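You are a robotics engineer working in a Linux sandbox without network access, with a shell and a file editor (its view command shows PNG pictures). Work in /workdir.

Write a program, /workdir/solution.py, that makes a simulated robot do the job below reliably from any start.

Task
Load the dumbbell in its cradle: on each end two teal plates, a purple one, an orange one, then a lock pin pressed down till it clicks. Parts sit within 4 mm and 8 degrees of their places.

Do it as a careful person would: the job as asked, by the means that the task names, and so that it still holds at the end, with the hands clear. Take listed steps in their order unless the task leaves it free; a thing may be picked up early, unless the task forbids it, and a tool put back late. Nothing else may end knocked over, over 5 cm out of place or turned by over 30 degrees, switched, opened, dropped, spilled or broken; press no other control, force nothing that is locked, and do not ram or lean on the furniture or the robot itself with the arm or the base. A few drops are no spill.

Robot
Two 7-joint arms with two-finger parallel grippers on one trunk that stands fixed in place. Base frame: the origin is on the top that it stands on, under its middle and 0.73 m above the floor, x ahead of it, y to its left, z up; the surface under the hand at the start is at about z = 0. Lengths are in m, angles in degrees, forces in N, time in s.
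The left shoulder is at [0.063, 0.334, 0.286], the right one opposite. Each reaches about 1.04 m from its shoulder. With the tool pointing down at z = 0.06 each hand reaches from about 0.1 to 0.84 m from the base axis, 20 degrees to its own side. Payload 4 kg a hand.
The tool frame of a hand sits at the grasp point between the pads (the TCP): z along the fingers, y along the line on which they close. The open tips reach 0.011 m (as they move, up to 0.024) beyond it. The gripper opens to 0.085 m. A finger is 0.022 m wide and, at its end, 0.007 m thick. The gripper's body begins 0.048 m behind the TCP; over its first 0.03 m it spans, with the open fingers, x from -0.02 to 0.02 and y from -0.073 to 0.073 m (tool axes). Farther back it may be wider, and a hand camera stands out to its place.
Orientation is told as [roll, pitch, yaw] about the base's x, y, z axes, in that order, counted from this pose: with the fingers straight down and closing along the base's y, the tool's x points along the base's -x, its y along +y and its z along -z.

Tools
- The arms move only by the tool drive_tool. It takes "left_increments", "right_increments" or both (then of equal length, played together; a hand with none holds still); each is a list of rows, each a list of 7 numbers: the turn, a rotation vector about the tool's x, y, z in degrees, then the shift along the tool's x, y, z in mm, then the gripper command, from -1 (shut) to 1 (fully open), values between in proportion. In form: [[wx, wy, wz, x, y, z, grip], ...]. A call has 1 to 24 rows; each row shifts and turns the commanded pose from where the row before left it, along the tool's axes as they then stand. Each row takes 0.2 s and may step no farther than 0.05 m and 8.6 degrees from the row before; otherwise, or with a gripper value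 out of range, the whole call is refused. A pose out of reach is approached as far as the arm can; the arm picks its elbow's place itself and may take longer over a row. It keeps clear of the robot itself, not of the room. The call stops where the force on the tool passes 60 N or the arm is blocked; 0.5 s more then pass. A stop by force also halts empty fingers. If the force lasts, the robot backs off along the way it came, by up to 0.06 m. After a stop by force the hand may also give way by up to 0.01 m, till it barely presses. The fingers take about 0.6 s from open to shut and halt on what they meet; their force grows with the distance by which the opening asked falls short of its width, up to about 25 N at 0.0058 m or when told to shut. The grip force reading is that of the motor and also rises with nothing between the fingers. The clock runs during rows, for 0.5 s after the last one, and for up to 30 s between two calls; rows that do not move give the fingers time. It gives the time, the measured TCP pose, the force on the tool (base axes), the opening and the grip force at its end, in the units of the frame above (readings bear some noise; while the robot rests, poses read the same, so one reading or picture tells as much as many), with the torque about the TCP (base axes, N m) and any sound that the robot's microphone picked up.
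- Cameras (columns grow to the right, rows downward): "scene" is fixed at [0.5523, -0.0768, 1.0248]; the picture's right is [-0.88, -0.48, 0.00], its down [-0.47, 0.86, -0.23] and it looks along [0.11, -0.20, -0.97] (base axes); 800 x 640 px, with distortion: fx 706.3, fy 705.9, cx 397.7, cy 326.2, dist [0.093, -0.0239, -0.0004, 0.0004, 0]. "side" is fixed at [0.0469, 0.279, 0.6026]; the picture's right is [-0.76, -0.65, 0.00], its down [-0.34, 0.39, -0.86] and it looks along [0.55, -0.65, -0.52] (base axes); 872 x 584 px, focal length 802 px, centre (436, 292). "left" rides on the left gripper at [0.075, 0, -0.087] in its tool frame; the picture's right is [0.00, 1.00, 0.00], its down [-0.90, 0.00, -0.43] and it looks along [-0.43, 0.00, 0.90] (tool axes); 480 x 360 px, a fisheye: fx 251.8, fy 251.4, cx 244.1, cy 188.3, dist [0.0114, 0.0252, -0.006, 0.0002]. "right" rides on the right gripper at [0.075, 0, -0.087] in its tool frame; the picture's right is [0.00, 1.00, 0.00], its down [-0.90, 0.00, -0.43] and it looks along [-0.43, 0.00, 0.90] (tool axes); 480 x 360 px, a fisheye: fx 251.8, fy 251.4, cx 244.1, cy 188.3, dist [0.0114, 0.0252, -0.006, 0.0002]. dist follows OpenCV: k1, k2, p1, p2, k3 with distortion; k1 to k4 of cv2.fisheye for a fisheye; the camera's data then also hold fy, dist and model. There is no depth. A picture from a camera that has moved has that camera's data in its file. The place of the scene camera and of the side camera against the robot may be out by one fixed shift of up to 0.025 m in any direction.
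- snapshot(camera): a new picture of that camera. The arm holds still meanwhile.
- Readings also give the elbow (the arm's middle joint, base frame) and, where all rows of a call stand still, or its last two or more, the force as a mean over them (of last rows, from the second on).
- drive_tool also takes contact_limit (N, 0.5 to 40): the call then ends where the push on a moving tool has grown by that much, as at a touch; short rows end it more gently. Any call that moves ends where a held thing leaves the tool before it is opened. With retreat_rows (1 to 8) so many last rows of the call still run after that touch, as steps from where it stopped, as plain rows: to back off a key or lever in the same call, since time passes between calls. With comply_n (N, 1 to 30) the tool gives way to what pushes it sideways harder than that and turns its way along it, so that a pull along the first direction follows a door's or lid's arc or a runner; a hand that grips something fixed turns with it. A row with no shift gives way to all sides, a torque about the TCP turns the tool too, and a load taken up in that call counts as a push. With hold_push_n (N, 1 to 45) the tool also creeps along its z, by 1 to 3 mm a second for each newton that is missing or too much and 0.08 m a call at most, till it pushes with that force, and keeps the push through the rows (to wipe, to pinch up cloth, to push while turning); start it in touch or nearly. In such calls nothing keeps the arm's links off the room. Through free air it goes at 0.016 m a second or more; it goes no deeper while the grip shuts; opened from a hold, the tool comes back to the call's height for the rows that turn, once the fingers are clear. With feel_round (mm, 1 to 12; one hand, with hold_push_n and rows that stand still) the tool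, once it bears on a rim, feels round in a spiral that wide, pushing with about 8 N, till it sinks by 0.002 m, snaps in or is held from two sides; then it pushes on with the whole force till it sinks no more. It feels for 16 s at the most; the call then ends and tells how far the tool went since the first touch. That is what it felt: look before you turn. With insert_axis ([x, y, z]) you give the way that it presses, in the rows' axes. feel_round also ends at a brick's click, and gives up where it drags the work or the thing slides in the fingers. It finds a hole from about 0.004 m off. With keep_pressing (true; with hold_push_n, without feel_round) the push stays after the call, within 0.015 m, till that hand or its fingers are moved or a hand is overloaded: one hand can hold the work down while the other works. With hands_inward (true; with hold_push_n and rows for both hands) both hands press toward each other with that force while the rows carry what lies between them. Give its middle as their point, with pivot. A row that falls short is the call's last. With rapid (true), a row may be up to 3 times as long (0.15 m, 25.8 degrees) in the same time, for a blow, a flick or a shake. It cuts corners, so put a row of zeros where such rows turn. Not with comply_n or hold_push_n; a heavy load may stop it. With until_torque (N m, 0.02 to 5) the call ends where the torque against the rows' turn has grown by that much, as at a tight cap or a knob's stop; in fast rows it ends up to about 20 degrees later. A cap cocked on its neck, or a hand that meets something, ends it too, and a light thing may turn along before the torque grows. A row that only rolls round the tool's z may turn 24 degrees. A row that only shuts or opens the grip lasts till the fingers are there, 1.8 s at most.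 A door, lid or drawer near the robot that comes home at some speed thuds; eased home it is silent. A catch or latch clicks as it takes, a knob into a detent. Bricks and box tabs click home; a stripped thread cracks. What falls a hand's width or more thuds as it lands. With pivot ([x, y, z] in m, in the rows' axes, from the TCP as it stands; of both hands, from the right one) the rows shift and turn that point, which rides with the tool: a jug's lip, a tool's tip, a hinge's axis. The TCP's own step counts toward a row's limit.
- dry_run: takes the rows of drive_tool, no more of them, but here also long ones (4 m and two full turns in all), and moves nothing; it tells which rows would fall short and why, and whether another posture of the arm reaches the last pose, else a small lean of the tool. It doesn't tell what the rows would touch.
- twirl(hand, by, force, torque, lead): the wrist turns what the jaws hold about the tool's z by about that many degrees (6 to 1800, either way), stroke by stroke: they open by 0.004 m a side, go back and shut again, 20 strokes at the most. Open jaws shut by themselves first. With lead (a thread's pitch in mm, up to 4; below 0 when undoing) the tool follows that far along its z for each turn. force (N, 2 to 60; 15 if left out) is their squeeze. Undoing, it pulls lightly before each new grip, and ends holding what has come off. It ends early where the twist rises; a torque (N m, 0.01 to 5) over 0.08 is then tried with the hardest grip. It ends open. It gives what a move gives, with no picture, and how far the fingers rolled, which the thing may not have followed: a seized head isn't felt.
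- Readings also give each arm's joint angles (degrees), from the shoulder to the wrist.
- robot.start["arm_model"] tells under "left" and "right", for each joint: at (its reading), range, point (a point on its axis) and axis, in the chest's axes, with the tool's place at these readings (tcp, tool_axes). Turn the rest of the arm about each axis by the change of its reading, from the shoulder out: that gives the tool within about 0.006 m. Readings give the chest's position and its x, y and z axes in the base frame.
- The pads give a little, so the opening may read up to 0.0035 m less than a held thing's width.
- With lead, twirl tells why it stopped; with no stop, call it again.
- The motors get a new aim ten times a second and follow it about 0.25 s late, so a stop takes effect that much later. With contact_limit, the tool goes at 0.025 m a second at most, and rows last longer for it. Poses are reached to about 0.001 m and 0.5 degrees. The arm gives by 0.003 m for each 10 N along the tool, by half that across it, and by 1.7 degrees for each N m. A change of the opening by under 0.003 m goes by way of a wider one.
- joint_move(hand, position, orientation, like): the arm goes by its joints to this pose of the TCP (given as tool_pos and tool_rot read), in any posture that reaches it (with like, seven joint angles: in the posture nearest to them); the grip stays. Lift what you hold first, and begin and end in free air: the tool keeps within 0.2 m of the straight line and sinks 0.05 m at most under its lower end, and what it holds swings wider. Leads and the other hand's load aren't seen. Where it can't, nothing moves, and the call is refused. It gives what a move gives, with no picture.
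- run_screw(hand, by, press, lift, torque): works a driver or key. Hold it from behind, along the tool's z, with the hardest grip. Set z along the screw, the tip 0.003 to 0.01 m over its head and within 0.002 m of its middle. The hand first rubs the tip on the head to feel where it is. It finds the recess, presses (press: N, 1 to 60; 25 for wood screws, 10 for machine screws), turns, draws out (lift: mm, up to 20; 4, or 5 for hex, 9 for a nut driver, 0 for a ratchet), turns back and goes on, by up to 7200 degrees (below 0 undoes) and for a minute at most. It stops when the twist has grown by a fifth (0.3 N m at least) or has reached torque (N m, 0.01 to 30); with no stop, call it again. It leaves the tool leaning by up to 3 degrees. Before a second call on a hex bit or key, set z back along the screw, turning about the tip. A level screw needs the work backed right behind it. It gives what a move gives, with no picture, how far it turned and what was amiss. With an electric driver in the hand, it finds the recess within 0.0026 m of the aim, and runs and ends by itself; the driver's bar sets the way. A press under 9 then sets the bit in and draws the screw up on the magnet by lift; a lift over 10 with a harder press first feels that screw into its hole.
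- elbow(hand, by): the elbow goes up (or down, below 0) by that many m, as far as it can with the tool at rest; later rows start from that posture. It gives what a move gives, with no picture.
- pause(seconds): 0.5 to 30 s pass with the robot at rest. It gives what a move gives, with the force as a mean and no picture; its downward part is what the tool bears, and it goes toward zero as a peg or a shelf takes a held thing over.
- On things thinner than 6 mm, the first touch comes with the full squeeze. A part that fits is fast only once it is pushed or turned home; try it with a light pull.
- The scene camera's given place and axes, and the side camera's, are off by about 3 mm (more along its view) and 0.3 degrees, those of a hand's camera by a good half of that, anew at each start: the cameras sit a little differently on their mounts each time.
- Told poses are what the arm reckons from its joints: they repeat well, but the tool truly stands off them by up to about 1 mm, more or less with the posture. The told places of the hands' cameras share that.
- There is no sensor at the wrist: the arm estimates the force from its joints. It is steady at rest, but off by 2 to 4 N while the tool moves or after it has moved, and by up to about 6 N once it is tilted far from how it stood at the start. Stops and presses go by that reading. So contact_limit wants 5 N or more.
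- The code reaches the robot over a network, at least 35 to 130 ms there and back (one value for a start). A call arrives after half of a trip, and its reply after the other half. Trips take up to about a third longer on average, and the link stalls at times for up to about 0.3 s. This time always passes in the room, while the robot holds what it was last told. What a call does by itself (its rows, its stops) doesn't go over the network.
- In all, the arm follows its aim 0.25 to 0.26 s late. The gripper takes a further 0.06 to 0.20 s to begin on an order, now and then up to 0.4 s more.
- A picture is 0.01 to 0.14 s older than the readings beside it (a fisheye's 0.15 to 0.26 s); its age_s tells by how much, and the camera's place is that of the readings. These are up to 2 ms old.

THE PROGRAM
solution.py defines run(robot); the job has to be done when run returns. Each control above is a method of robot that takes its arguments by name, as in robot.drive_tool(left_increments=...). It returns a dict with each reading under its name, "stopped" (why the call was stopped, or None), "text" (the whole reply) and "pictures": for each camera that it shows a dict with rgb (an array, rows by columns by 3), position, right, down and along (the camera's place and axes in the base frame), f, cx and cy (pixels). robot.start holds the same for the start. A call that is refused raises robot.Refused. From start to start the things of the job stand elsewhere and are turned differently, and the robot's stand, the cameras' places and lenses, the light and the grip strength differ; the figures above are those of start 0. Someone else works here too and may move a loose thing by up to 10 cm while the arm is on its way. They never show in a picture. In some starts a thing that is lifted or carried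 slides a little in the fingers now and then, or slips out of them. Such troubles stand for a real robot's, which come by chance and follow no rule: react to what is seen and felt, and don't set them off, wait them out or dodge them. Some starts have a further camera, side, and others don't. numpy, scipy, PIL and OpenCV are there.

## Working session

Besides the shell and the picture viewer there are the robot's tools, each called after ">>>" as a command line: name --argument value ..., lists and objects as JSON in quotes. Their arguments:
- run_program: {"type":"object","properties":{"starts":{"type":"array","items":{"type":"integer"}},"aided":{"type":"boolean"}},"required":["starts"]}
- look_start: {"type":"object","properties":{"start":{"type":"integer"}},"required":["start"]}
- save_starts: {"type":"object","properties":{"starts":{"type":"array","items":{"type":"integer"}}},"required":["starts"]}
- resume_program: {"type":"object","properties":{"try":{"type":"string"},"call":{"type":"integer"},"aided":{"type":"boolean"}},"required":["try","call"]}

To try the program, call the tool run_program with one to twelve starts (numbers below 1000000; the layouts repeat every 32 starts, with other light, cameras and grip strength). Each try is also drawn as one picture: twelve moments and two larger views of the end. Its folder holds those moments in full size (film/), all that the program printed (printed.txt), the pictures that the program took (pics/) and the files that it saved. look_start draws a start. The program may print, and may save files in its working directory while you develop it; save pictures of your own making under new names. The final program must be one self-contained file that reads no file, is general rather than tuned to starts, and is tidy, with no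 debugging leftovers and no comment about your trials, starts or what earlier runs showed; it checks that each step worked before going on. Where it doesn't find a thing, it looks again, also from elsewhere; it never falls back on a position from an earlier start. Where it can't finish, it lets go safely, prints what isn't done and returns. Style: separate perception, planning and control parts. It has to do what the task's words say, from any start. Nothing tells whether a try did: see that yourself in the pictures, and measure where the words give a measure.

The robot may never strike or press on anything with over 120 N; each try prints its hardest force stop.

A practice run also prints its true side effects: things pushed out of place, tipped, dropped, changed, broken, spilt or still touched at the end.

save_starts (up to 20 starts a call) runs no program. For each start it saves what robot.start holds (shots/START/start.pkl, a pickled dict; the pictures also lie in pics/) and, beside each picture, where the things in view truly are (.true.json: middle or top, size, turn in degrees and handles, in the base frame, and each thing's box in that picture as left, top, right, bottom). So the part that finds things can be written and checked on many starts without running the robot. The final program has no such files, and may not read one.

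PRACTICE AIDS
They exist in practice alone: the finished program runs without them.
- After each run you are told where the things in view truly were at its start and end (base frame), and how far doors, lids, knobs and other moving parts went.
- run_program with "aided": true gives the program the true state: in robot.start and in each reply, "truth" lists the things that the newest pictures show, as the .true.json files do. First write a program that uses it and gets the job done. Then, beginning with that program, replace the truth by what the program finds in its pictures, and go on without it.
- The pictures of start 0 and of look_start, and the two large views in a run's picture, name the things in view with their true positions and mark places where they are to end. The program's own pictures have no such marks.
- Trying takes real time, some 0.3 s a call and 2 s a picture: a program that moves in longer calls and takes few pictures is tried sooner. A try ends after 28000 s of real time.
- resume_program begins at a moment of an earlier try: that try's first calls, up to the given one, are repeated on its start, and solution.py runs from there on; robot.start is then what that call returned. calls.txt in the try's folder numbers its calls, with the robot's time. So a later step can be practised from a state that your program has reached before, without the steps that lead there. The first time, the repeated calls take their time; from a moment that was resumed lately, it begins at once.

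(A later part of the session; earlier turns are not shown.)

```bash
cd /workdir && for s in 025_start247 026_start259 026_start265 022_start150; do echo == $s; n=$(grep -n "held thing left" runs/$s/log.txt | head -2 | tail -1 | cut -d: -f1); [ $s != 022_start150 ] && n=$(grep -n "held thing left" runs/$s/log.txt | head -1 | cut -d: -f1); sed -n "$((n-12)),$((n+2))p" runs/$s/log.txt | cut -c1-230; done
```

```text
== 025_start247
  [216] drive 1  t 389.2 [431.5, -465.3, 155.0] [0.3, 0.1, -179.8] F [-0.1, 1.0, 0.2] gap 28.2 0.1 q [-12, 22, 10, 110, -5, 48, 26] 
  [217] drive 13  t 393.2 [763.5, -315.1, 154.3] [0.1, 19.9, -99.1] F [0.0, -0.8, 1.0] gap 25.0 0.0 q [-11, 65, -17, 30, -5, 84, 86] 
  [218] drive 4  t 395.3 [763.4, -314.7, 140.1] [0.1, 19.9, -99.1] F [-0.4, -1.1, 2.0] gap 25.0 0.0 q [-11, 65, -17, 32, -5, 82, 86] 
  [219] shot 47 right
    confirm orange True a0.98/66 moved [-0.2, 2.8, 0.0] 0.8deg err [0.6, 0.3, -0.2] tilt 90
  [220] drive 15 {'contact_limit': 10} t 399.0 [767.4, -287.2, 73.9] [0.1, 19.9, -98.1] F [-0.2, -0.8, 1.6] gap 25.0 0.0 q [-10, 69, -17, 36, -4, 74, 87] 
    feel short -0.7
  [221] drive 1  t 400.2 [766.6, -287.4, 73.3] [0.1, 19.9, -98.1] F [-0.3, 0.4, 1.9] gap 8.0 39.2 q [-10, 69, -17, 36, -4, 74, 87] 
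  [222] drive 6  t 402.0 [766.9, -287.7, 103.7] [-0.3, 20.0, -98.3] F [-1.2, -0.2, -1.3] gap 8.0 38.6 q [-9, 68, -17, 33, -4, 78, 86] 
  [223] shot 48 right
    confirm orange True a0.95/58 moved [0.3, 0.0, 1.2] 0.2deg err [1.0, 0.5, 0.3] tilt 90
    confirm rack True a0.90/239 moved [-0.3, 1.1, -0.0] 0.6deg err [0.9, -1.0, -0.0] tilt 0
  [224] drive 21  t 404.8 [765.5, -377.3, 103.6] [0.7, 12.0, -94.8] F [-0.6, 0.9, 1.7] gap 0.0 31.3 q [-12, 70, -13, 27, 0, 84, 92] stopped in row 10 (right hand): the held thing left the tool; the commanded pose is now the measur
>> Setback: the right arm was stopped: stopped in row 10 (right hand): the held thing left the tool; the commanded pose is now the measured one.
  [225] drive 1  t 405.8 [765.4, -376.4, 103.6] [0.7, 12.1, -94.7] F [-0.3, 0.8, 1.7] gap 8.0 0.1 q [-12, 70, -14, 27, 0, 84, 92] 
== 026_start259
  [235] drive 1  t 427.4 [640.4, -415.9, 149.8] [-0.2, 0.1, 179.8] F [0.0, 0.7, 2.0] gap 27.5 0.0 q [-4, 45, 10, 69, -8, 67, 14] 
  [236] drive 16  t 431.2 [234.6, -191.6, 148.6] [0.5, -40.2, -93.8] F [0.5, 0.0, 0.4] gap 23.5 0.1 q [54, 31, -9, 116, 20, 73, 9] 
  [237] drive 4  t 432.6 [235.2, -192.4, 119.9] [0.4, -40.1, -94.0] F [1.9, 0.6, 0.5] gap 23.5 0.1 q [55, 35, -8, 117, 21, 68, 8] 
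  [238] shot 51 right
    confirm orange True a0.86/65 moved [0.8, 1.9, -0.0] 0.1deg err [0.7, 1.7, -0.4] tilt 90
  [239] drive 15 {'contact_limit': 10} t 436.3 [232.7, -235.4, 66.2] [0.0, -40.0, -94.1] F [2.0, 0.0, 0.2] gap 23.5 0.0 q [54, 40, -5, 126, 26, 54, 5] 
    feel short -1.0
  [240] drive 1  t 437.5 [232.7, -235.4, 66.2] [0.0, -40.0, -94.1] F [0.9, -2.0, 0.3] gap 7.9 39.4 q [54, 40, -5, 126, 26, 54, 5] 
  [241] drive 6  t 439.5 [232.9, -235.4, 96.3] [0.0, -39.9, -94.1] F [3.1, 0.1, -1.0] gap 7.9 38.8 q [53, 36, -6, 125, 24, 59, 7] 
  [242] shot 52 right
    confirm orange True a1.00/55 moved [0.3, -0.9, 1.5] 0.2deg err [0.4, 0.7, 0.9] tilt 90
    confirm rack True a0.87/288 moved [0.9, -0.5, -0.0] 0.1deg err [0.4, -1.1, -0.0] tilt 0
  [243] drive 24  t 442.4 [244.5, -327.6, 95.8] [-7.6, -32.8, -89.1] F [2.7, -0.6, -1.9] gap 0.0 31.7 q [34, 28, -3, 137, 31, 47, 23] stopped in row 10 (right hand): the held thing left the tool; the commanded pose is now the meas
>> Setback: the right arm was stopped: stopped in row 10 (right hand): the held thing left the tool; the commanded pose is now the measured one.
  [244] drive 1  t 443.4 [244.5, -327.5, 95.8] [-7.6, -32.8, -89.1] F [1.3, 0.5, 0.3] gap 7.9 0.0 q [34, 28, -3, 137, 31, 47, 23] 
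== 026_start265
  [190] drive 1  t 342.5 [642.9, -464.1, 149.9] [0.0, -0.1, -179.9] F [-1.3, -1.0, -0.8] gap 27.5 0.1 q [-5, 47, 17, 65, -13, 70, 22] 
  [191] drive 15  t 346.2 [243.8, -193.8, 150.5] [-0.1, -30.1, -90.1] F [0.2, -0.8, -1.3] gap 23.5 0.0 q [56, 23, -3, 122, 18, 63, 20] 
  [192] drive 4  t 347.5 [244.0, -194.1, 131.7] [-0.1, -30.1, -90.2] F [-0.6, -1.7, -0.6] gap 23.5 0.1 q [55, 25, -2, 123, 19, 60, 18] 
  [193] shot 42 right
    confirm orange True a0.97/65 moved [-0.2, -0.7, -0.0] 0.2deg err [0.3, -0.5, 0.6] tilt 90
  [194] drive 15 {'contact_limit': 10} t 351.2 [243.0, -229.8, 70.6] [-0.2, -30.1, -90.7] F [0.8, -1.0, -0.1] gap 23.5 0.1 q [54, 33, 0, 131, 24, 44, 14] 
    feel short -1.1
  [195] drive 1  t 352.3 [243.2, -229.7, 70.7] [-0.1, -30.1, -90.7] F [1.0, -0.8, -0.4] gap 7.9 26.7 q [54, 33, 0, 131, 24, 44, 14] 
  [196] drive 6  t 354.1 [243.9, -229.3, 100.9] [-0.2, -30.1, -90.7] F [-1.5, -0.4, -2.2] gap 7.9 26.7 q [53, 28, -1, 130, 23, 50, 17] 
  [197] shot 43 right
    confirm orange True a1.00/58 moved [0.4, 0.3, 0.2] 0.2deg err [-0.1, -0.5, -0.7] tilt 90
    confirm rack True a0.88/270 moved [0.5, -0.1, -0.0] 0.1deg err [0.7, -0.9, -0.0] tilt 0
  [198] drive 24  t 357.0 [262.4, -341.6, 100.3] [-9.5, -21.5, -86.8] F [-0.5, -1.6, -1.2] gap 0.0 21.4 q [24, 21, 2, 137, 25, 41, 48] stopped in row 10 (right hand): the held thing left the tool; the commanded pose is now the mea
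>> Setback: the right arm was stopped: stopped in row 10 (right hand): the held thing left the tool; the commanded pose is now the measured one.
  [199] drive 1  t 358.1 [262.3, -341.5, 100.2] [-9.6, -21.6, -86.8] F [-0.4, -1.8, -0.6] gap 7.9 0.0 q [24, 22, 2, 137, 25, 41, 48] 
== 022_start150
  [107] drive 4  t 208.1 [296.2, -183.3, 154.9] [0.0, -20.3, -84.3] F [-0.6, 2.2, 1.5] gap 27.3 0.0 q [35, 20, -16, 120, 23, 58, 29] 
  [108] shot 24 right
    confirm teal True a1.00/103 moved [-0.6, 1.1, -0.0] 0.3deg err [0.5, 1.3, 0.8] tilt 90
  [109] drive 15 {'contact_limit': 10} t 211.8 [298.2, -206.0, 90.5] [0.3, -20.0, -84.9] F [-1.1, 2.1, 2.1] gap 27.3 0.1 q [35, 27, -13, 128, 30, 44, 22] 
    feel short -0.8
  [110] drive 1  t 213.0 [298.0, -205.9, 90.5] [0.3, -20.0, -84.9] F [-2.3, 2.9, 2.7] gap 11.5 37.5 q [35, 27, -13, 128, 30, 44, 23] 
  [111] drive 6  t 214.7 [298.0, -206.0, 120.5] [0.3, -19.9, -84.9] F [-0.2, 3.0, -2.3] gap 11.5 37.7 q [34, 22, -14, 126, 27, 49, 27] 
  [112] shot 25 right
    confirm teal True a0.94/104 moved [0.6, -0.2, 1.0] 0.4deg err [-0.0, 1.6, 0.8] tilt 90
    confirm rack True a0.77/240 moved [-0.1, -0.1, -0.0] 0.3deg err [0.5, 0.2, -0.0] tilt 0
  [113] drive 1  t 216.0 [298.5, -205.5, 124.9] [0.3, -19.9, -84.9] F [-1.4, 2.2, -3.0] gap 11.5 37.8 q [34, 22, -15, 125, 27, 50, 27] 
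  [114] drive 21  t 220.1 [363.2, -373.1, 125.0] [0.4, -4.6, -88.8] F [-1.2, 1.2, 0.8] gap 0.0 27.5 q [-12, 17, -10, 128, 13, 35, 83] stopped in row 18 (right hand): the held thing left the tool; the commanded pose is now the meas
>> Setback: the right arm was stopped: stopped in row 18 (right hand): the held thing left the tool; the commanded pose is now the measured one.
  [115] drive 1  t 221.1 [363.0, -373.0, 124.9] [0.4, -4.6, -88.8] F [-1.3, 1.6, 1.3] gap 8.0 0.0 q [-12, 17, -10, 128, 13, 35, 83] 
  [116] drive 7  t 223.1 [361.7, -367.5, 185.1] [0.6, -4.7, -88.8] F [-1.2, 0.9, 0.9] gap 8.0 0.1 q [-13, 9, -12, 123, 9, 48, 87] 
```

```bash
cd /workdir && cat dev/t_slips.py; python3 dev/t_slips.py 013 014 017 021 022 024 025 026 2>&1 | cut -c1-200; cat dev/x_flat.py
```

```text
exec(open('/workdir/dev/lib.py').read())
import re
K={'teal':'large weight plate','purple':'medium weight plate','orange':'small weight plate','pin':'lock pin','bar':'dumbbell bar'}
for d in sorted(glob.glob('/workdir/runs/0*')):
    if not os.path.exists(d+'/log.txt') or not os.path.exists(d+'/shots.pkl'): continue
    L=open(d+'/log.txt').read().split('\n')
    if not any('held thing left' in l for l in L): continue
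    S=pickle.load(open(d+'/shots.pkl','rb'))
    kind=None;prev=None;shot=None;tgrip=None
    for l in L:
        if l.startswith('STEP'): kind=l.split()[2]
        m=re.search(r'shot (\d+)',l)
        if m: shot=int(m.group(1))
        m=re.search(r'drive (\d+) (\{.*?\})? t ([\d.]+) (\[.*?\]) (\[.*?\]) F .*? gap ([\d.]+) ([\d.]+)',l)
        if m:
            t=float(m.group(3));p=np.array(eval(m.group(4)));g=float(m.group(7))
            if g>15 and (prev is None or prev[2]<15): tgrip=t
            if 'held thing left' in l and 'Setback' not in l:
                before=[np.array(x['centre']) for x in S[shot]['truth'] or [] if x['name']==K[kind]]
                after=[]
                for s in S[shot+1:shot+8]:
                    for x in s['truth'] or []:
                        if x['name']==K[kind] and min([np.linalg.norm(np.array(x['centre'])-b) for b in before] or [1])>0.004 and x['centre'][0]<0.89 and abs(x['centre'][2]-.058)>.002: after.append(x)
                a=after[-1] if after else None
                print(os.path.basename(d),kind,'held %.1fs'%(t-(tgrip or t)),'at',p.round(0),'last move',(p-prev[1]).round(0),'rot',m.group(5),'-> ',a and ((np.array(a['centre'])*1e3-p*[1,1,0]).round(0),a['yaw'],a['tilt']))
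            prev=(t,p,g)
012_start22 orange held 4.5s at [ 400. -412.  155.] last move [ 147. -205.   -0.] rot [-0.2, -0.5, -89.8] ->  (array([-72.,  28.,  28.]), 93.0, 90)
013_start5 purple held 5.5s at [ 401. -416.  155.] last move [-0. -0. -1.] rot [-0.2, -0.3, -90.0] ->  (array([-3., 13., 34.]), -115.0, 69)
013_start5 purple held 9.0s at [ 675. -415.  100.] last move [0. 0. 0.] rot [0.3, -0.2, -90.0] ->  (array([-0., -0., 35.]), -90.0, 90)
014_start17 teal held 10.0s at [ 418. -418.  117.] last move [18. -0.  2.] rot [0.3, 0.2, -89.7] ->  None
016_start20 teal held 4.0s at [ 670. -312.  195.] last move [ 0. -0. 72.] rot [0.2, 0.1, -88.5] ->  None
017_start17 pin held 5.8s at [ 751. -383.  111.] last move [126.   3.  -1.] rot [-0.5, 14.9, -135.0] ->  (array([-105.,   64.,    9.]), -139.0, 91)
017_start18 bar held 4.2s at [ 340. -404.  127.] last move [ 0. -0. -0.] rot [-20.0, 0.9, -179.0] ->  (array([ 0., 23., 21.]), 180.0, 11)
017_start18 orange held 10.6s at [ 661. -414.   97.] last move [-15.  -0.  -1.] rot [0.2, 0.0, -90.0] ->  None
017_start29 orange held 7.9s at [ 405. -415.  130.] last move [  0.   1. -25.] rot [0.1, -0.2, -89.8] ->  (array([  2., -21.,  28.]), -90.0, 90)
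017_start29 pin held 7.0s at [ 607. -378.  187.] last move [ 198. -169.    0.] rot [0.0, -0.2, -154.5] ->  (array([-33.,  19.,  21.]), 47.0, 91)
017_start8 bar held 4.1s at [ 639. -306.  120.] last move [-0.  0. 51.] rot [0.1, -0.3, 179.8] ->  (array([ 1., -2., 32.]), 174.0, 0)
017_start8 purple held 2.1s at [ 719. -206.  112.] last move [-0.  1. 30.] rot [-0.3, 0.0, -95.4] ->  None
017_start8 purple held 13.6s at [ 773. -409.   98.] last move [ 0.  0. -0.] rot [3.8, -9.9, -90.7] ->  (array([ 48., -10.,   5.]), 82.0, 180)
018_start40 teal held 8.6s at [ 776. -386.  199.] last move [ -26. -155.    7.] rot [4.5, -9.3, -90.4] ->  None
018_start40 pin held 5.3s at [ 489. -290.  114.] last move [31. 27. -1.] rot [-30.8, -29.1, 148.9] ->  (array([ -6., -44.,   9.]), 0.0, 91)
018_start41 teal held 5.3s at [ 680. -466.  173.] last move [-59. -81.   1.] rot [0.3, 0.0, -90.3] ->  (array([-4., 54., 12.]), -89.0, 171)
018_start41 pin held 5.3s at [ 636. -356.  113.] last move [-100.   64.   -0.] rot [36.6, 18.9, -175.8] ->  (array([  3., -26.,   9.]), 55.0, 91)
018_start51 teal held 8.1s at [ 680. -406.  138.] last move [  1.  -0. -57.] rot [0.6, 0.0, -90.5] ->  (array([50., -2.,  6.]), -74.0, 0)
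018_start51 teal held 1.4s at [ 751. -387.   58.] last move [ 1.  0. 28.] rot [0.0, -45.3, -59.9] ->  (array([-26., -23.,   6.]), -78.0, 0)
018_start51 teal held 3.3s at [ 749. -393.  100.] last move [ 2.  1. 42.] rot [-1.3, 47.0, 104.5] ->  (array([-22., -23.,   6.]), -75.0, 0)
018_start51 teal held 1.3s at [ 754. -406.   52.] last move [ 0.  1. 22.] rot [-1.7, 45.9, 88.9] ->  (array([-34.,  -9.,   6.]), -74.0, 0)
018_start51 teal held 1.5s at [ 717. -499.   62.] last move [ 2.  2. 33.] rot [-0.9, 46.6, 104.5] ->  (array([39.,  1.,  6.]), 103.0, 0)
018_start51 teal held 3.5s at [ 731. -488.  113.] last move [ 1.  0. 53.] rot [0.4, -45.1, -90.5] ->  (array([ 37., -17.,   6.]), 110.0, 0)
018_start51 teal held 5.0s at [ 730. -472.  113.] last move [-12.  23.   6.] rot [11.0, -13.9, -103.1] ->  None
020_start1 teal held 1.2s at [ 338. -446.   50.] last move [-0. -1. 18.] rot [-0.1, -45.2, 150.0] ->  (array([-24.,  38.,   6.]), 82.0, 180)
020_start1 teal held 1.2s at [ 337. -448.   49.] last move [-0.  0. 18.] rot [0.3, -45.4, 149.7] ->  (array([-23.,  40.,  35.]), 82.0, 179)
020_start1 teal held 1.3s at [ 347. -410.   54.] last move [-0. -0. 20.] rot [0.0, -45.2, 105.1] ->  (array([-61., -13.,   6.]), 73.0, 180)
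020_start1 teal held 3.8s at [ 332. -428.   67.] last move [-10. -18.   4.] rot [27.6, -35.7, 75.1] ->  (array([-42.,   0.,   6.]), 73.0, 180)
020_start1 teal held 1.2s at [ 270. -396.   49.] last move [-0. -0. 18.] rot [-0.3, -45.6, -134.9] ->  (array([ 20., -32.,   6.]), 73.0, 180)
020_start1 teal held 1.2s at [ 272. -398.   50.] last move [ 0. -0. 20.] rot [-0.2, -45.4, -135.0] ->  (array([ 18., -30.,   6.]), 73.0, 180)
020_start1 teal held 1.1s at [ 276. -401.   46.] last move [ 1. -0. 12.] rot [0.1, -45.3, -135.1] ->  None
020_start10 teal held 1.2s at [ 335. -330.   46.] last move [ 0. -0. 16.] rot [-0.2, -45.3, 120.3] ->  (array([20., 29.,  6.]), -22.0, 180)
020_start10 teal held 1.2s at [ 376. -320.   46.] last move [-0.  0. 12.] rot [-0.4, -45.4, -149.7] ->  (array([-15.,  10.,   6.]), -70.0, 0)
020_start10 teal held 1.3s at [ 342. -331.   51.] last move [ 1.  1. 20.] rot [0.3, -45.2, 119.6] ->  (array([12., 15.,  6.]), -45.0, 180)
020_start10 teal held 1.2s at [ 334. -337.   44.] last move [-1.  1. 12.] rot [-0.4, -44.9, 120.1] ->  (array([-24.,  21.,  45.]), -90.0, 90)
020_start12 teal held 1.2s at [ 297. -402.   51.] last move [ 1.  1. 20.] rot [0.1, -45.0, -119.9] ->  (array([ 17., -18.,   6.]), -44.0, 0)
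020_start12 teal held 1.1s at [ 305. -402.   47.] last move [ 2.  0. 15.] rot [0.3, -45.3, -120.2] ->  (array([-35., -17.,  44.]), 90.0, 90)
020_start12 teal held 1.2s at [ 311. -404.   49.] last move [ 1.  0. 17.] rot [0.4, -45.2, -120.2] ->  (array([  3., -15.,   6.]), 68.0, 180)
020_start12 teal held 1.1s at [ 299. -401.   48.] last move [-0.  1. 16.] rot [-0.3, -45.3, -119.6] ->  None
020_start13 teal held 1.1s at [ 345. -420.   46.] last move [-0.  0. 13.] rot [-0.4, -45.3, -104.6] ->  (array([-31.,   9.,   6.]), -46.0, 0)
020_start13 teal held 1.1s at [ 334. -430.   50.] last move [ 0. -0. 18.] rot [-0.3, -45.2, -149.4] ->  (array([-35.,  47.,   6.]), -45.0, 0)
020_start13 teal held 1.3s at [ 332. -425.   54.] last move [ 0.  1. 23.] rot [0.0, -45.5, -149.9] ->  (array([-36.,  47.,   6.]), -44.0, 0)
020_start13 teal held 1.2s at [ 321. -406.   50.] last move [-0.  0. 18.] rot [-0.5, -45.3, -149.8] ->  (array([-27.,  32.,   6.]), -43.0, 0)
020_start13 teal held 1.2s at [ 320. -402.   50.] last move [ 0.  0. 19.] rot [0.0, -45.4, -150.0] ->  (array([-26.,  28.,   6.]), -43.0, 0)
020_start13 teal held 1.2s at [ 316. -397.   53.] last move [ 0.  1. 23.] rot [-0.5, -45.5, -149.7] ->  (array([-22.,  23.,   6.]), -43.0, 0)
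020_start15 teal held 1.6s at [ 334. -395.   61.] last move [ 0.  1. 31.] rot [-0.1, -45.3, -105.0] ->  None
020_start15 teal held 1.3s at [ 335. -395.   46.] last move [ 0.  0. 14.] rot [0.1, -45.5, -104.9] ->  None
020_start16 teal held 1.0s at [ 300. -399.   46.] last move [ 0.  0. 13.] rot [0.0, -45.4, -120.1] ->  (array([ 30., -25.,   6.]), -3.0, 0)
020_start16 teal held 1.1s at [ 300. -400.   48.] last move [-0. -0. 15.] rot [0.0, -45.1, -120.0] ->  (array([ 32., -28.,   6.]), -4.0, 0)
020_start16 teal held 1.2s at [ 303. -400.   49.] last move [ 1.  0. 17.] rot [0.0, -44.8, -120.1] ->  (array([ 32., -29.,   6.]), -4.0, 0)
020_start16 teal held 1.3s at [ 306. -401.   53.] last move [-1. -0. 23.] rot [0.4, -45.2, -120.3] ->  (array([ 29., -28.,  33.]), -4.0, 3)
020_start16 teal held 1.2s at [ 310. -404.   49.] last move [-0. -0. 17.] rot [-0.3, -45.4, -119.8] ->  (array([-54., -76.,   6.]), -113.0, 0)
020_start16 teal held 1.2s at [ 314. -406.   52.] last move [ 1.  0. 20.] rot [-0.1, -45.2, -119.8] ->  (array([-57., -74.,   6.]), -113.0, 0)
020_start16 teal held 7.1s at [ 305. -427.   70.] last move [-10. -19.  10.] rot [35.7, -9.4, 108.5] ->  (array([-48., -53.,   6.]), -113.0, 0)
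020_start19 teal held 1.2s at [ 384. -412.   50.] last move [-0.  1. 20.] rot [0.1, -45.7, -104.8] ->  (array([-22.,  81.,   6.]), 95.0, 180)
020_start19 teal held 1.1s at [ 352. -383.   45.] last move [ 0. -1. 13.] rot [0.2, -45.3, -165.1] ->  (array([12., 51., 34.]), 93.0, 177)
020_start19 teal held 1.1s at [ 379. -409.   48.] last move [-0.  0. 16.] rot [-0.2, -45.6, -104.8] ->  (array([-15.,  77.,  34.]), 93.0, 177)
020_start19 teal held 8.5s at [ 338. -392.  102.] last move [-12. -35.  10.] rot [41.6, 31.4, 32.4] ->  None
020_start2 teal held 1.2s at [ 368. -404.   48.] last move [ 0.  0. 16.] rot [0.0, -45.0, 120.2] ->  None
020_start24 teal held 1.3s at [ 294. -395.   51.] last move [-0.  0. 20.] rot [0.9, -45.8, -120.4] ->  (array([-26.,  21.,  45.]), 90.0, 90)
020_start24 teal held 1.2s at [ 331. -412.   53.] last move [-1.  0. 23.] rot [0.5, -45.7, 149.8] ->  (array([-63.,   6.,  80.]), 90.0, 89)
020_start24 teal held 4.2s at [ 290. -416.   63.] last move [0. 0. 0.] rot [0.0, -46.0, -119.9] ->  (array([-20.,  32.,  45.]), 90.0, 90)
020_start26 teal held 1.3s at [ 297. -388.   50.] last move [ 0.  0. 20.] rot [0.2, -45.0, -120.0] ->  (array([ 50., -35.,   6.]), 79.0, 180)
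020_start26 teal held 1.1s at [ 307. -392.   43.] last move [ 1.  0. 10.] rot [0.2, -45.2, -120.4] ->  (array([ 41., -31.,  34.]), 81.0, 177)
020_start26 teal held 1.2s at [ 318. -398.   47.] last move [ 0. -1. 15.] rot [0.1, -45.1, -120.2] ->  (array([-47., -12.,  44.]), -91.0, 90)
020_start26 teal held 1.2s at [ 325. -402.   52.] last move [ 0.  0. 20.] rot [0.1, -45.1, -119.8] ->  (array([-10.,  -9.,   6.]), -46.0, 0)
020_start26 teal held 1.1s at [ 296. -389.   42.] last move [0. 0. 8.] rot [-0.1, -45.2, -120.0] ->  (array([ 26., -22.,   6.]), -44.0, 0)
020_start26 teal held 1.1s at [ 298. -388.   46.] last move [ 0.  0. 14.] rot [0.1, -45.3, -120.1] ->  (array([ 24., -23.,   6.]), -44.0, 0)
020_start26 teal held 1.2s at [ 299. -388.   51.] last move [ 0.  0. 20.] rot [0.4, -45.3, -120.1] ->  (array([ 23., -22.,   6.]), -44.0, 0)
020_start4 teal held 1.4s at [ 309. -383.   58.] last move [-0.  1. 25.] rot [-0.7, -45.1, -149.7] ->  (array([-39.,  -2.,  45.]), -90.0, 90)
020_start6 teal held 1.4s at [ 316. -492.   59.] last move [ 0. -0. 29.] rot [0.3, -45.1, -165.2] ->  (array([ -1., -32.,   6.]), 71.0, 180)
021_start18 teal held 22.2s at [ 432. -417.  112.] last move [28. -1.  2.] rot [-0.1, 0.1, -90.0] ->  (array([-60.,   3.,   6.]), 56.0, 180)
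021_start18 teal held 79.9s at [ 366. -443.   24.] last move [-0. -2.  9.] rot [-0.1, 0.2, 75.6] ->  (array([11., 56.,  6.]), 47.0, 180)
021_start18 teal held 1.7s at [ 355. -426.   47.] last move [ 3.  1. 31.] rot [-0.1, 0.2, 45.4] ->  (array([25., 27.,  8.]), 44.0, 177)
021_start18 teal held 3.9s at [ 382. -337.   72.] last move [-0.  0. 25.] rot [-0.4, 0.2, 120.0] ->  (array([-9., 21.,  6.]), 74.0, 180)
021_start18 teal held 0.0s at [ 355. -301.   24.] last move [ 6. -1.  8.] rot [-0.1, 0.6, -179.8] ->  (array([-55.,  -0.,   6.]), 68.0, 180)
021_start18 teal held 5.2s at [ 356. -284.   70.] last move [-10.  40.  54.] rot [0.2, -23.9, -75.3] ->  (array([-3., 12.,  6.]), 78.0, 180)
021_start18 teal held 63.9s at [ 353. -342.   24.] last move [-0.  1.  9.] rot [0.4, -0.1, 90.3] ->  None
021_start29 purple held 1.9s at [ 713. -219.  112.] last move [ 0.  0. 30.] rot [0.3, -0.1, -95.1] ->  None
021_start5 bar held 7.3s at [ 616. -410.  115.] last move [-100.  -41.    0.] rot [-0.6, 0.6, -174.1] ->  (array([54., -1., 37.]), -176.0, 36)
021_start5 orange held 2.2s at [ 236. -246.   97.] last move [-0.  1. 29.] rot [0.4, -40.1, -85.1] ->  None
021_start8 teal held 15.7s at [ 528. -416.  126.] last move [27. -0.  3.] rot [0.2, 0.1, -90.4] ->  (array([-31., -12.,  41.]), -85.0, 57)
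022_start136 teal held 5.0s at [ 791. -344.  118.] last move [ -11. -116.   -3.] rot [5.2, 1.9, -91.8] ->  (array([  2., -62.,  45.]), 84.0, 90)
022_start139 teal held 7.0s at [ 441. -429.  149.] last move [  23. -163.    1.] rot [-0.1, 0.0, -91.8] ->  (array([19.,  8., 13.]), -137.0, 9)
022_start139 teal held 2.1s at [ 431. -392.   39.] last move [-30.   1.   0.] rot [2.6, -36.7, -175.1] ->  (array([  2., -32.,   6.]), -133.0, 0)
022_start139 teal held 1.4s at [ 406. -419.   55.] last move [ 0. -1. 24.] rot [0.1, -44.9, 59.8] ->  None
022_start150 teal held 7.1s at [ 363. -373.  125.] last move [  65. -168.    0.] rot [0.4, -4.6, -88.8] ->  (array([ -32., -121.,   44.]), 92.0, 90)
022_start150 orange held 6.1s at [ 330. -356.  106.] last move [  78. -149.    5.] rot [0.5, -10.4, -87.9] ->  (array([-80.,  10.,   4.]), -62.0, 180)
022_start150 orange held 9.1s at [ 290. -328.   85.] last move [ 0. -0.  0.] rot [37.3, 34.5, 113.2] ->  (array([-16., -58.,   4.]), -83.0, 180)
024_start238 teal held 7.1s at [ 284. -357.  125.] last move [  12. -158.   -0.] rot [-5.1, -10.1, -89.5] ->  (array([-5., 59., 45.]), -89.0, 90)
024_start240 teal held 5.6s at [ 686. -368.  117.] last move [  -9. -143.   -6.] rot [0.2, 0.0, -90.0] ->  (array([ 4., 52., 45.]), -90.0, 90)
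024_start241 pin held 5.1s at [ 480. -315.   89.] last move [86. 23. 14.] rot [-13.5, -15.8, -155.1] ->  (array([-9.,  1., 11.]), -79.0, 96)
025_start247 orange held 4.6s at [ 766. -377.  104.] last move [ -1. -90.  -0.] rot [0.7, 12.0, -94.8] ->  (array([ -36., -408.,   28.]), 85.0, 90)
025_start251 teal held 8.9s at [ 679. -516.  138.] last move [  0.   0. -11.] rot [0.3, 0.1, -90.0] ->  (array([ 1., 11., 45.]), -89.0, 90)
025_start251 teal held 2.1s at [ 758. -287.  124.] last move [ 0.  0. 30.] rot [0.3, 0.1, -86.9] ->  None
026_start259 orange held 4.9s at [ 244. -328.   96.] last move [ 12. -92.  -0.] rot [-7.6, -32.8, -89.1] ->  (array([  70., -184.,    4.]), 96.0, 0)
026_start264 teal held 5.6s at [ 786. -371.  117.] last move [ -15. -144.   -2.] rot [4.4, -2.1, -91.3] ->  (array([70., 57.,  6.]), -79.0, 0)
026_start264 teal held 1.2s at [ 871. -341.   50.] last move [ 1. -1. 19.] rot [0.0, 45.0, -135.0] ->  None
026_start264 teal held 0.0s at [ 830. -302.   35.] last move [-0. -2.  4.] rot [-0.3, 44.9, -135.4] ->  None
026_start264 teal held 1.4s at [ 831. -302.   52.] last move [ 1. -2. 21.] rot [0.1, 45.0, -134.7] ->  None
026_start264 teal held 1.3s at [ 854. -290.   55.] last move [ 2. -2. 24.] rot [0.3, 45.2, 165.3] ->  (array([ -2., -32.,   6.]), -80.0, 0)
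026_start264 teal held 1.2s at [ 827. -335.   48.] last move [ 1.  1. 17.] rot [-0.1, 45.1, 135.0] ->  None
026_start264 teal held 1.2s at [ 871. -345.   50.] last move [ 2. -1. 18.] rot [0.1, 45.4, -149.9] ->  None
026_start264 teal held 1.3s at [ 881. -339.   53.] last move [ 1. -0. 22.] rot [0.0, 44.9, -134.9] ->  (array([-17.,  27.,   6.]), -73.0, 0)
026_start264 teal held 1.3s at [ 864. -340.   56.] last move [ 2.  1. 25.] rot [-0.2, 45.4, -164.7] ->  None
026_start264 teal held 1.3s at [ 877. -337.   54.] last move [ 2. -1. 23.] rot [0.3, 45.0, -134.8] ->  None
026_start264 teal held 1.1s at [ 866. -340.   49.] last move [ 1. -2. 18.] rot [0.0, 45.4, -150.3] ->  None
026_start264 teal held 1.2s at [ 834. -305.   55.] last move [ 2. -1. 24.] rot [0.4, 45.2, -120.0] ->  None
026_start264 teal held 1.2s at [ 874. -286.   53.] last move [ 1.  1. 21.] rot [-0.1, 45.2, 135.1] ->  None
026_start265 orange held 4.7s at [ 262. -342.  100.] last move [  18. -112.   -1.] rot [-9.5, -21.5, -86.8] ->  (array([  -38., -1396.,  -702.]), 88.0, 90)
# ---- experiment: chord pinch on a flat teal plate ----
def _is_start(robot,starts):
    import pickle
    return any(np.allclose(pickle.load(open('/workdir/shots/%d/start.pkl'%s,'rb'))['right_joint angles'],robot.start['right_joint angles'],atol=.3) for s in starts)
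def _locate(job,plate,where):
    for yaw in (200,270,120):
        if not job.worker.look_from([(where*[1,1,0],yaw,10,0.3)]): continue
        T=[x for x in _SHOTS[-1]['truth'] if x['name']=='large weight plate' and x['centre'][2]<.048]
        if T: break
    x=min(T,key=lambda x:np.linalg.norm(x['centre']-where));flat=abs(wrapped(x['tilt'],180))<5
    if flat: plate.frame=pose(x['centre'],axes_along(Z))
    else:
        plate.frame=pose(x['centre'],plate.frame[:3,:3])
        if abs(plate.axis[2])>.1 or not job.scene.confirm(plate,[job.arm.look()]):
            job.scene.forget(plate);job._survey();plate=min(job.scene.of('teal'),key=lambda p:np.linalg.norm(p.position-x['centre']))
    if plate not in job.scene.things: job.scene.things.append(plate)
    _log('LOCATED',_mm(x['centre']),x['tilt'])
    return plate,flat
_work_real=Job._work
def _work_x(self):
    global UPENDING_LEAN,CHORD_HEIGHT
    if not _is_start(self.robot,XSTARTS): return _work_real(self)
    self._survey();w,ag,sc,arm=self.worker,self.agenda,self.scene,self.arm;c=sc.one('cradle')
    if arm.reply['time_s']>560: ag.setbacks=99;return
    plate=min(sc.of('teal'),key=lambda p:(sc.rack_of(p) is not None,p.position[0]>c.position[0],-p.position[0]))
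    spots=apply(c.frame,lattice(range(-270,-219,10),range(0,101,10),[44.3]))
    def room(s): return min(o.clearance(s[None],.1) for o in sc.without(plate))+min(s[0]-.33,0)
    spot=max(spots,key=room);_log('SPOT',_mm(spot),room(spot))
    def first(f): return next(filter(None,(f(ag.planner(m)) for m in MARGINS)),None)
    k=int(np.random.default_rng().integers(6));flat=lies_flat(plate)
    V=[(0,4.5),(24,1.5),(48,4.5),(0,1.5),(24,4.5),(48,1.5)]
    for trial in range(14):
        if arm.reply['time_s']>600: break
        if not flat:
            if np.linalg.norm((plate.position-spot)[:2])>.07: w.perform(first(lambda p:p.transfer(plate,bench_berth(spun(spot,[X,-X,Y,-Y],15)))))
            way=unit(plate.axis*[1,1,0]);way*=np.sign(way@(spot-plate.position)+1e-6)
            step=first(lambda p:p.poke(plate,.03*way));w.perform(step);sc.things.append(plate)
            plate,flat=_locate(self,plate,plate.position+.045*way)
            if not flat: _log('TRIAL not flat');continue
        UPENDING_LEAN,h=V[(k+trial)%6];CHORD_HEIGHT=h*MM
        if trial==3:
            CHORD_HEIGHT=1.5*MM;name='carry';step=first(lambda p:p.transfer(plate,bench_berth(spun(spot*[1,1,0]+.00575*Z,[Z,-Z],15))))
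        else:
            name='lean %d h %.1f'%(UPENDING_LEAN,h);step=first(lambda p:next(p.upendings(plate),[None])[0])
        if step is None: _log('TRIAL',name,'noplan');continue
        try:
            w.perform(step);r='ok'
            flat=lies_flat(plate)
        except Trouble as t:
            r='FAIL '+str(t)[:60];w.put_down();plate,flat=_locate(self,plate,plate.position)
        _log('TRIAL',name,r,'flat' if flat else 'up')
    ag.setbacks=99
Job._work=_work_x
XSTARTS=(1,2,4,10,12,13,16)
```

```bash
cd /workdir && sed -n 1,110p src/10_geometry.py; cat src/20_shapes.py | sed -n 1,156p
```

```text
# ======================================================================================
# Geometry: poses are 4 x 4 matrices, shapes are lists of convex solids
# ======================================================================================

MM = 0.001
X, Y, Z = np.eye(3)


def unit(v):
    v = np.asarray(v, float)
    return v / (np.linalg.norm(v, axis=-1, keepdims=True) + 1e-12)


def turn(axis, degrees):
    return Rotation.from_rotvec(unit(axis) * np.radians(degrees)).as_matrix()


def pose(position=(0, 0, 0), axes=None):
    result = np.eye(4)
    result[:3, 3] = position
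    if axes is not None:
        result[:3, :3] = axes
    return result


def inverse(frame):
    return pose(-frame[:3, :3].T @ frame[:3, 3], frame[:3, :3].T)


def apply(frame, points):
    return np.asarray(points, float) @ frame[:3, :3].T + frame[:3, 3]


def shifted(frame, offset):
    return pose(frame[:3, 3] + offset, frame[:3, :3])


def turned(frame, axis, degrees, pivot=None):
    """The frame after a turn about an axis through the pivot (its own origin if none)."""
    pivot = frame[:3, 3] if pivot is None else np.asarray(pivot)
    rotation = turn(axis, degrees)
    return pose(pivot + rotation @ (frame[:3, 3] - pivot), rotation @ frame[:3, :3])


def twist_pose(twist):
    """A pose from a shift (m) and a rotation vector (rad)."""
    return pose(twist[:3], Rotation.from_rotvec(twist[3:]).as_matrix())


def pose_twist(frame):
    return np.r_[frame[:3, 3], Rotation.from_matrix(frame[:3, :3]).as_rotvec()]


def separation(a, b):
    """Distance (m) and angle (degrees) between two poses."""
    twist = pose_twist(inverse(a) @ b)
    return np.linalg.norm(twist[:3]), np.degrees(np.linalg.norm(twist[3:]))


def angle_between(a, b):
    return np.degrees(np.arccos(np.clip((unit(a) * unit(b)).sum(-1), -1, 1)))


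def axes_from(z, y):
    """Right-handed axes with this z, and y as near as can be to the given one."""
    z = unit(z)
    y = unit(y - (y @ z) * z)
    return np.column_stack([np.cross(y, z), y, z])


def axes_along(x):
    """Right-handed axes with this x, and z as near to upright as can be."""
    x = unit(x)
    y = unit(np.cross(Z if abs(x[2]) < 0.99 else Y, x))
    return np.column_stack([x, y, np.cross(x, y)])


def heading(degrees):
    return turn(Z, degrees)[:, 0]


def bearing(direction):
    return np.degrees(np.arctan2(direction[1], direction[0]))


def wrapped(degrees, period=360.0):
    return (degrees + period / 2) % period - period / 2


class Solid:
    """A convex body of one material."""

    def __init__(self, corners, material=None):
        self.corners = np.asarray(corners, float)
        self.material = material
        hull = ConvexHull(self.corners)
        planes, face = np.unique(hull.equations.round(7), axis=0, return_inverse=True)
        face = face.ravel()
        self.normals, self.offsets = planes[:, :3], -planes[:, 3]
        own, slot = np.indices(hull.neighbors.shape).reshape(2, -1)
        other = hull.neighbors[own, slot]
        keep = (own < other) & (face[own] != face[other])
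        own, slot, other = own[keep], slot[keep], other[keep]
        self.edge_faces = np.column_stack([face[own], face[other]])
        self.edge_from = self.corners[hull.simplices[own, (slot + 1) % 3]]
        self.edge_to = self.corners[hull.simplices[own, (slot + 2) % 3]]
        self.triangles = self.corners[hull.simplices]
        self.centre = self.corners.mean(0)
        self.radius = np.linalg.norm(self.corners - self.centre, axis=1).max()

# ======================================================================================
# The shapes of the kit and of the gripper (sizes in mm, named lengths in m)
# ======================================================================================

ENDS = {-1: "near", 1: "far"}
LOADING_ORDER = ("teal", "teal", "purple", "orange")
PLATE_RADIUS = {"teal": 44.3 * MM, "purple": 34.6 * MM, "orange": 27.6 * MM}
PLATE_THICKNESS = {"teal": 11.5 * MM, "purple": 9.9 * MM, "orange": 8.2 * MM}
BORE_RADIUS = 11 * MM
PLATE_SAG = 1 * MM                              # a plate's middle under the axis of its sleeve
SEAT_HEIGHT = 59 * MM                           # the bar's axis over the bench, in the cradle
COLLAR_FACE, PIN_HOLE, BAR_END = 54 * MM, 105.5 * MM, 123 * MM      # from the bar's middle
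SLEEVE_RADIUS, HANDLE_RADIUS, COLLAR_RADIUS, BAR_BLOCK = 10 * MM, 13 * MM, 20 * MM, 28 * MM
PIN_HEAD, PIN_SHAFT, PIN_RADIUS, SHAFT_RADIUS = 16 * MM, 26 * MM, 9 * MM, 2.3 * MM
PIN_RISES = (0, 5 * MM, 17 * MM)                # a pin that is home, on its catch, on the rim of a loose plate
RACK_FLOOR, RACK_BLOCK = 10 * MM, 24 * MM
RACK_SLOTS = (-90, -45, 0, 45)
RACK_HOLE = np.array([90, 0, 38]) * MM
BACKDROP_SLOPE = 0.65


def plate_place(index):
    """How far from the bar's middle the middle of this plate belongs."""
    thicknesses = [PLATE_THICKNESS[colour] for colour in LOADING_ORDER[:index + 1]]
    return COLLAR_FACE + sum(thicknesses) - thicknesses[-1] / 2


def pin_mouth(end):
    """Where a pin enters this end of the bar, in the bar's frame."""
    return np.array([end * PIN_HOLE, 0, SLEEVE_RADIUS])


def mirrored(values, side):
    return [side * value for value in values]


def plate_shape(colour):
    radius, half, bevel = PLATE_RADIUS[colour] / MM, PLATE_THICKNESS[colour] / MM / 2, 2
    return Shape([lathe([(-half, radius - bevel), (bevel - half, radius),
                         (half - bevel, radius), (half, radius - bevel)], colour)], bore=BORE_RADIUS)


def bar_shape():
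    """x runs along the bar; z points out of the faces marked TOP."""
    key = [(-14, 14), (14, 14), (14, -6), (6, -14), (-6, -14), (-14, -6)]
    solids, spots = [lathe([(-32, 13), (32, 13)], "black", 24)], []
    for side in (-1, 1):
        solids += [prism(mirrored((32, 50), side), key, "steel"),
                   lathe([(side * 50, 20), (side * COLLAR_FACE / MM, 20)], "steel", 32),
                   lathe([(side * 54, 10), (side * 120, 10), (side * 122.5, 7.5)], "steel", 24)]
        spots += [Spot((side * PIN_HOLE / MM, 0, up * 9.8), up * Z, 2.9, "hole") for up in (-1, 1)]
    return Shape(solids, spots)


def pin_shape():
    """The origin is the middle of the head; x points to the tip."""
    half, tip = PIN_HEAD / MM / 2, (PIN_HEAD / 2 + PIN_SHAFT) / MM
    return Shape([lathe([(-half, 7.4), (1.4 - half, 8.9), (half, 8.9)], "red", 24),
                  lathe([(half, 2.3), (tip - 2.5, 2.3), (tip, 1.2)], "steel", 12)])


def notched_post(xs, half_width, floor, seat, top, material):
    """Two cheeks and a sill round the notch that takes one of the bar's blocks."""
    solids = [box(xs, (-half_width, half_width), (floor, seat - 14), material)]
    for side in (-1, 1):
        cheek = [(6.5, seat - 14), (15.5, seat - 5), (half_width, seat - 5), (half_width, seat - 14)]
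        horn = [(15.5, seat - 5), (15.5, top - 3), (18, top), (half_width, top), (half_width, seat - 5)]
        solids += [prism(xs, [(side * y, z) for y, z in part], material) for part in (cheek, horn)]
    return solids


def cradle_shape():
    solids = [box((-99, 99), (-54, 54), (0, 12), "black")]
    for side in (-1, 1):
        solids.append(box(mirrored((99, 121), side), (-11.5, 11.5), (0, 4), "black"))
        solids += notched_post(mirrored((34, 48), side), 30, 12, SEAT_HEIGHT / MM, 62, "black")
    return Shape(solids)


def rest_shape():
    solids = [box((-55, 55), (-30, 30), (3, 10), "wood")]
    for side in (-1, 1):
        solids += notched_post(mirrored((34, 48), side), 29, 10, 32, 37, "wood")
    return Shape(solids)


def rack_shape():
    """x points to the block that holds a pin."""
    solids = [box((-110, 110), (-30, 30), (3, 10), "wood"), box((78, 102), (-12, 12), (10, 38), "wood")]
    for slot in RACK_SLOTS:
        solids += [box((slot + side * 6.5, slot + side * 11), (-27, 27), (10, 19), "wood") for side in (-1, 1)]
    return Shape(solids, [Spot(RACK_HOLE / MM, Z, 3.2, "hole")])


SHAPES = {"bar": bar_shape(), "pin": pin_shape(), "cradle": cradle_shape(), "rest": rest_shape(),
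          "rack": rack_shape(), **{colour: plate_shape(colour) for colour in PLATE_RADIUS}}
BENCH = Thing("bench", Shape([box((-2000, 2000), (-2000, 2000), (-400, 0))]), pose())


@functools.lru_cache(maxsize=None)
def backdrop_shape(cut_mm):
    """The room behind a line on the bench, in which the leaflet leans back. Its toe may be cut off."""
    top, back = max(270 * BACKDROP_SLOPE, cut_mm), cut_mm + 360
    return Shape([prism((-350, 350), [(-cut_mm, 0), (-cut_mm, min(cut_mm / BACKDROP_SLOPE, 270)),
                                      (-top, 270), (-back, 270), (-back, 0)])])


def make(kind, frame):
    return Thing(kind, SHAPES[kind], frame)


def name_of(thing):
    return f"{thing.kind} plate" if thing.kind in PLATE_RADIUS else thing.kind


def finger_reach(gap):
    """How far the finger tips stand beyond the TCP at this opening."""
    return np.sqrt(0.0575 ** 2 - (gap / 2 - 0.0055) ** 2) - 0.033


@functools.lru_cache(maxsize=None)
def gripper_shape(gap_mm):
    """The fingers, their links and the gripper's body in the tool frame."""
    h, tip = gap_mm / 2, finger_reach(gap_mm * MM) / MM
    crank = (62 - 5 * (1 - gap_mm / 85) ** 2, -89.5 + 24 * (1 - gap_mm / 85))

    def link(width, side, *joints):
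        angles = np.arange(8) * np.pi / 4
        return prism((-width, width), [(side * (y + 6.5 * np.cos(a)), z + 6.5 * np.sin(a))
                                       for y, z in joints for a in angles])

    solids = []
    for side in (-1, 1):
        solids += [box((-11, 11), mirrored((h, h + 7.5), side), (tip - 38, tip), "black"),
                   prism((-7.5, 7.5), [(side * (h + y), tip + z) for y, z in
                                       ((7, -1), (13, -4), (14.5, -40), (7, -40))]),
                   link(13.5, side, (h + 7.7, tip - 44.5), (h + 25.7, tip - 51)),
                   link(19.5, side, (h + 7.7, tip - 51), (13.2, -77.5)),
                   link(13.5, side, (h + 25.7, tip - 51), crank)]
    body = [box((-20, 20), (-24, 24), (-70, -50)), box((-19, 19), (-43, 43), (-140, -64)),
            box((-30, 30), (-38, 38), (-145, -66))]
    return Shape(solids + body)


def wrist_shape():
    """The camera, its bracket, the wrist and the room that its bending joint takes, in the tool frame."""
    housing = [(x, y, z) for y in (-23, 23) for x, z in ((54, -95), (96, -75), (112, -108), (70, -128))]
    angles = np.arange(16) * np.pi / 8
    wrist = [(48 * np.cos(a), 48 * np.sin(a), z) for a in angles for z in (-125, -255)]
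    joint = [(r * np.cos(a), r * np.sin(a), z) for a in angles
             for r, z in ((48, -252), (75, -290), (75, -330), (48, -368))]
    bracket = box((30, 80), (-12, 12), (-150, -110))
    return Shape([bracket, *(Solid(np.array(corners) * MM) for corners in (housing, wrist, joint))], spacing=10 * MM)


WRIST = wrist_shape()
```

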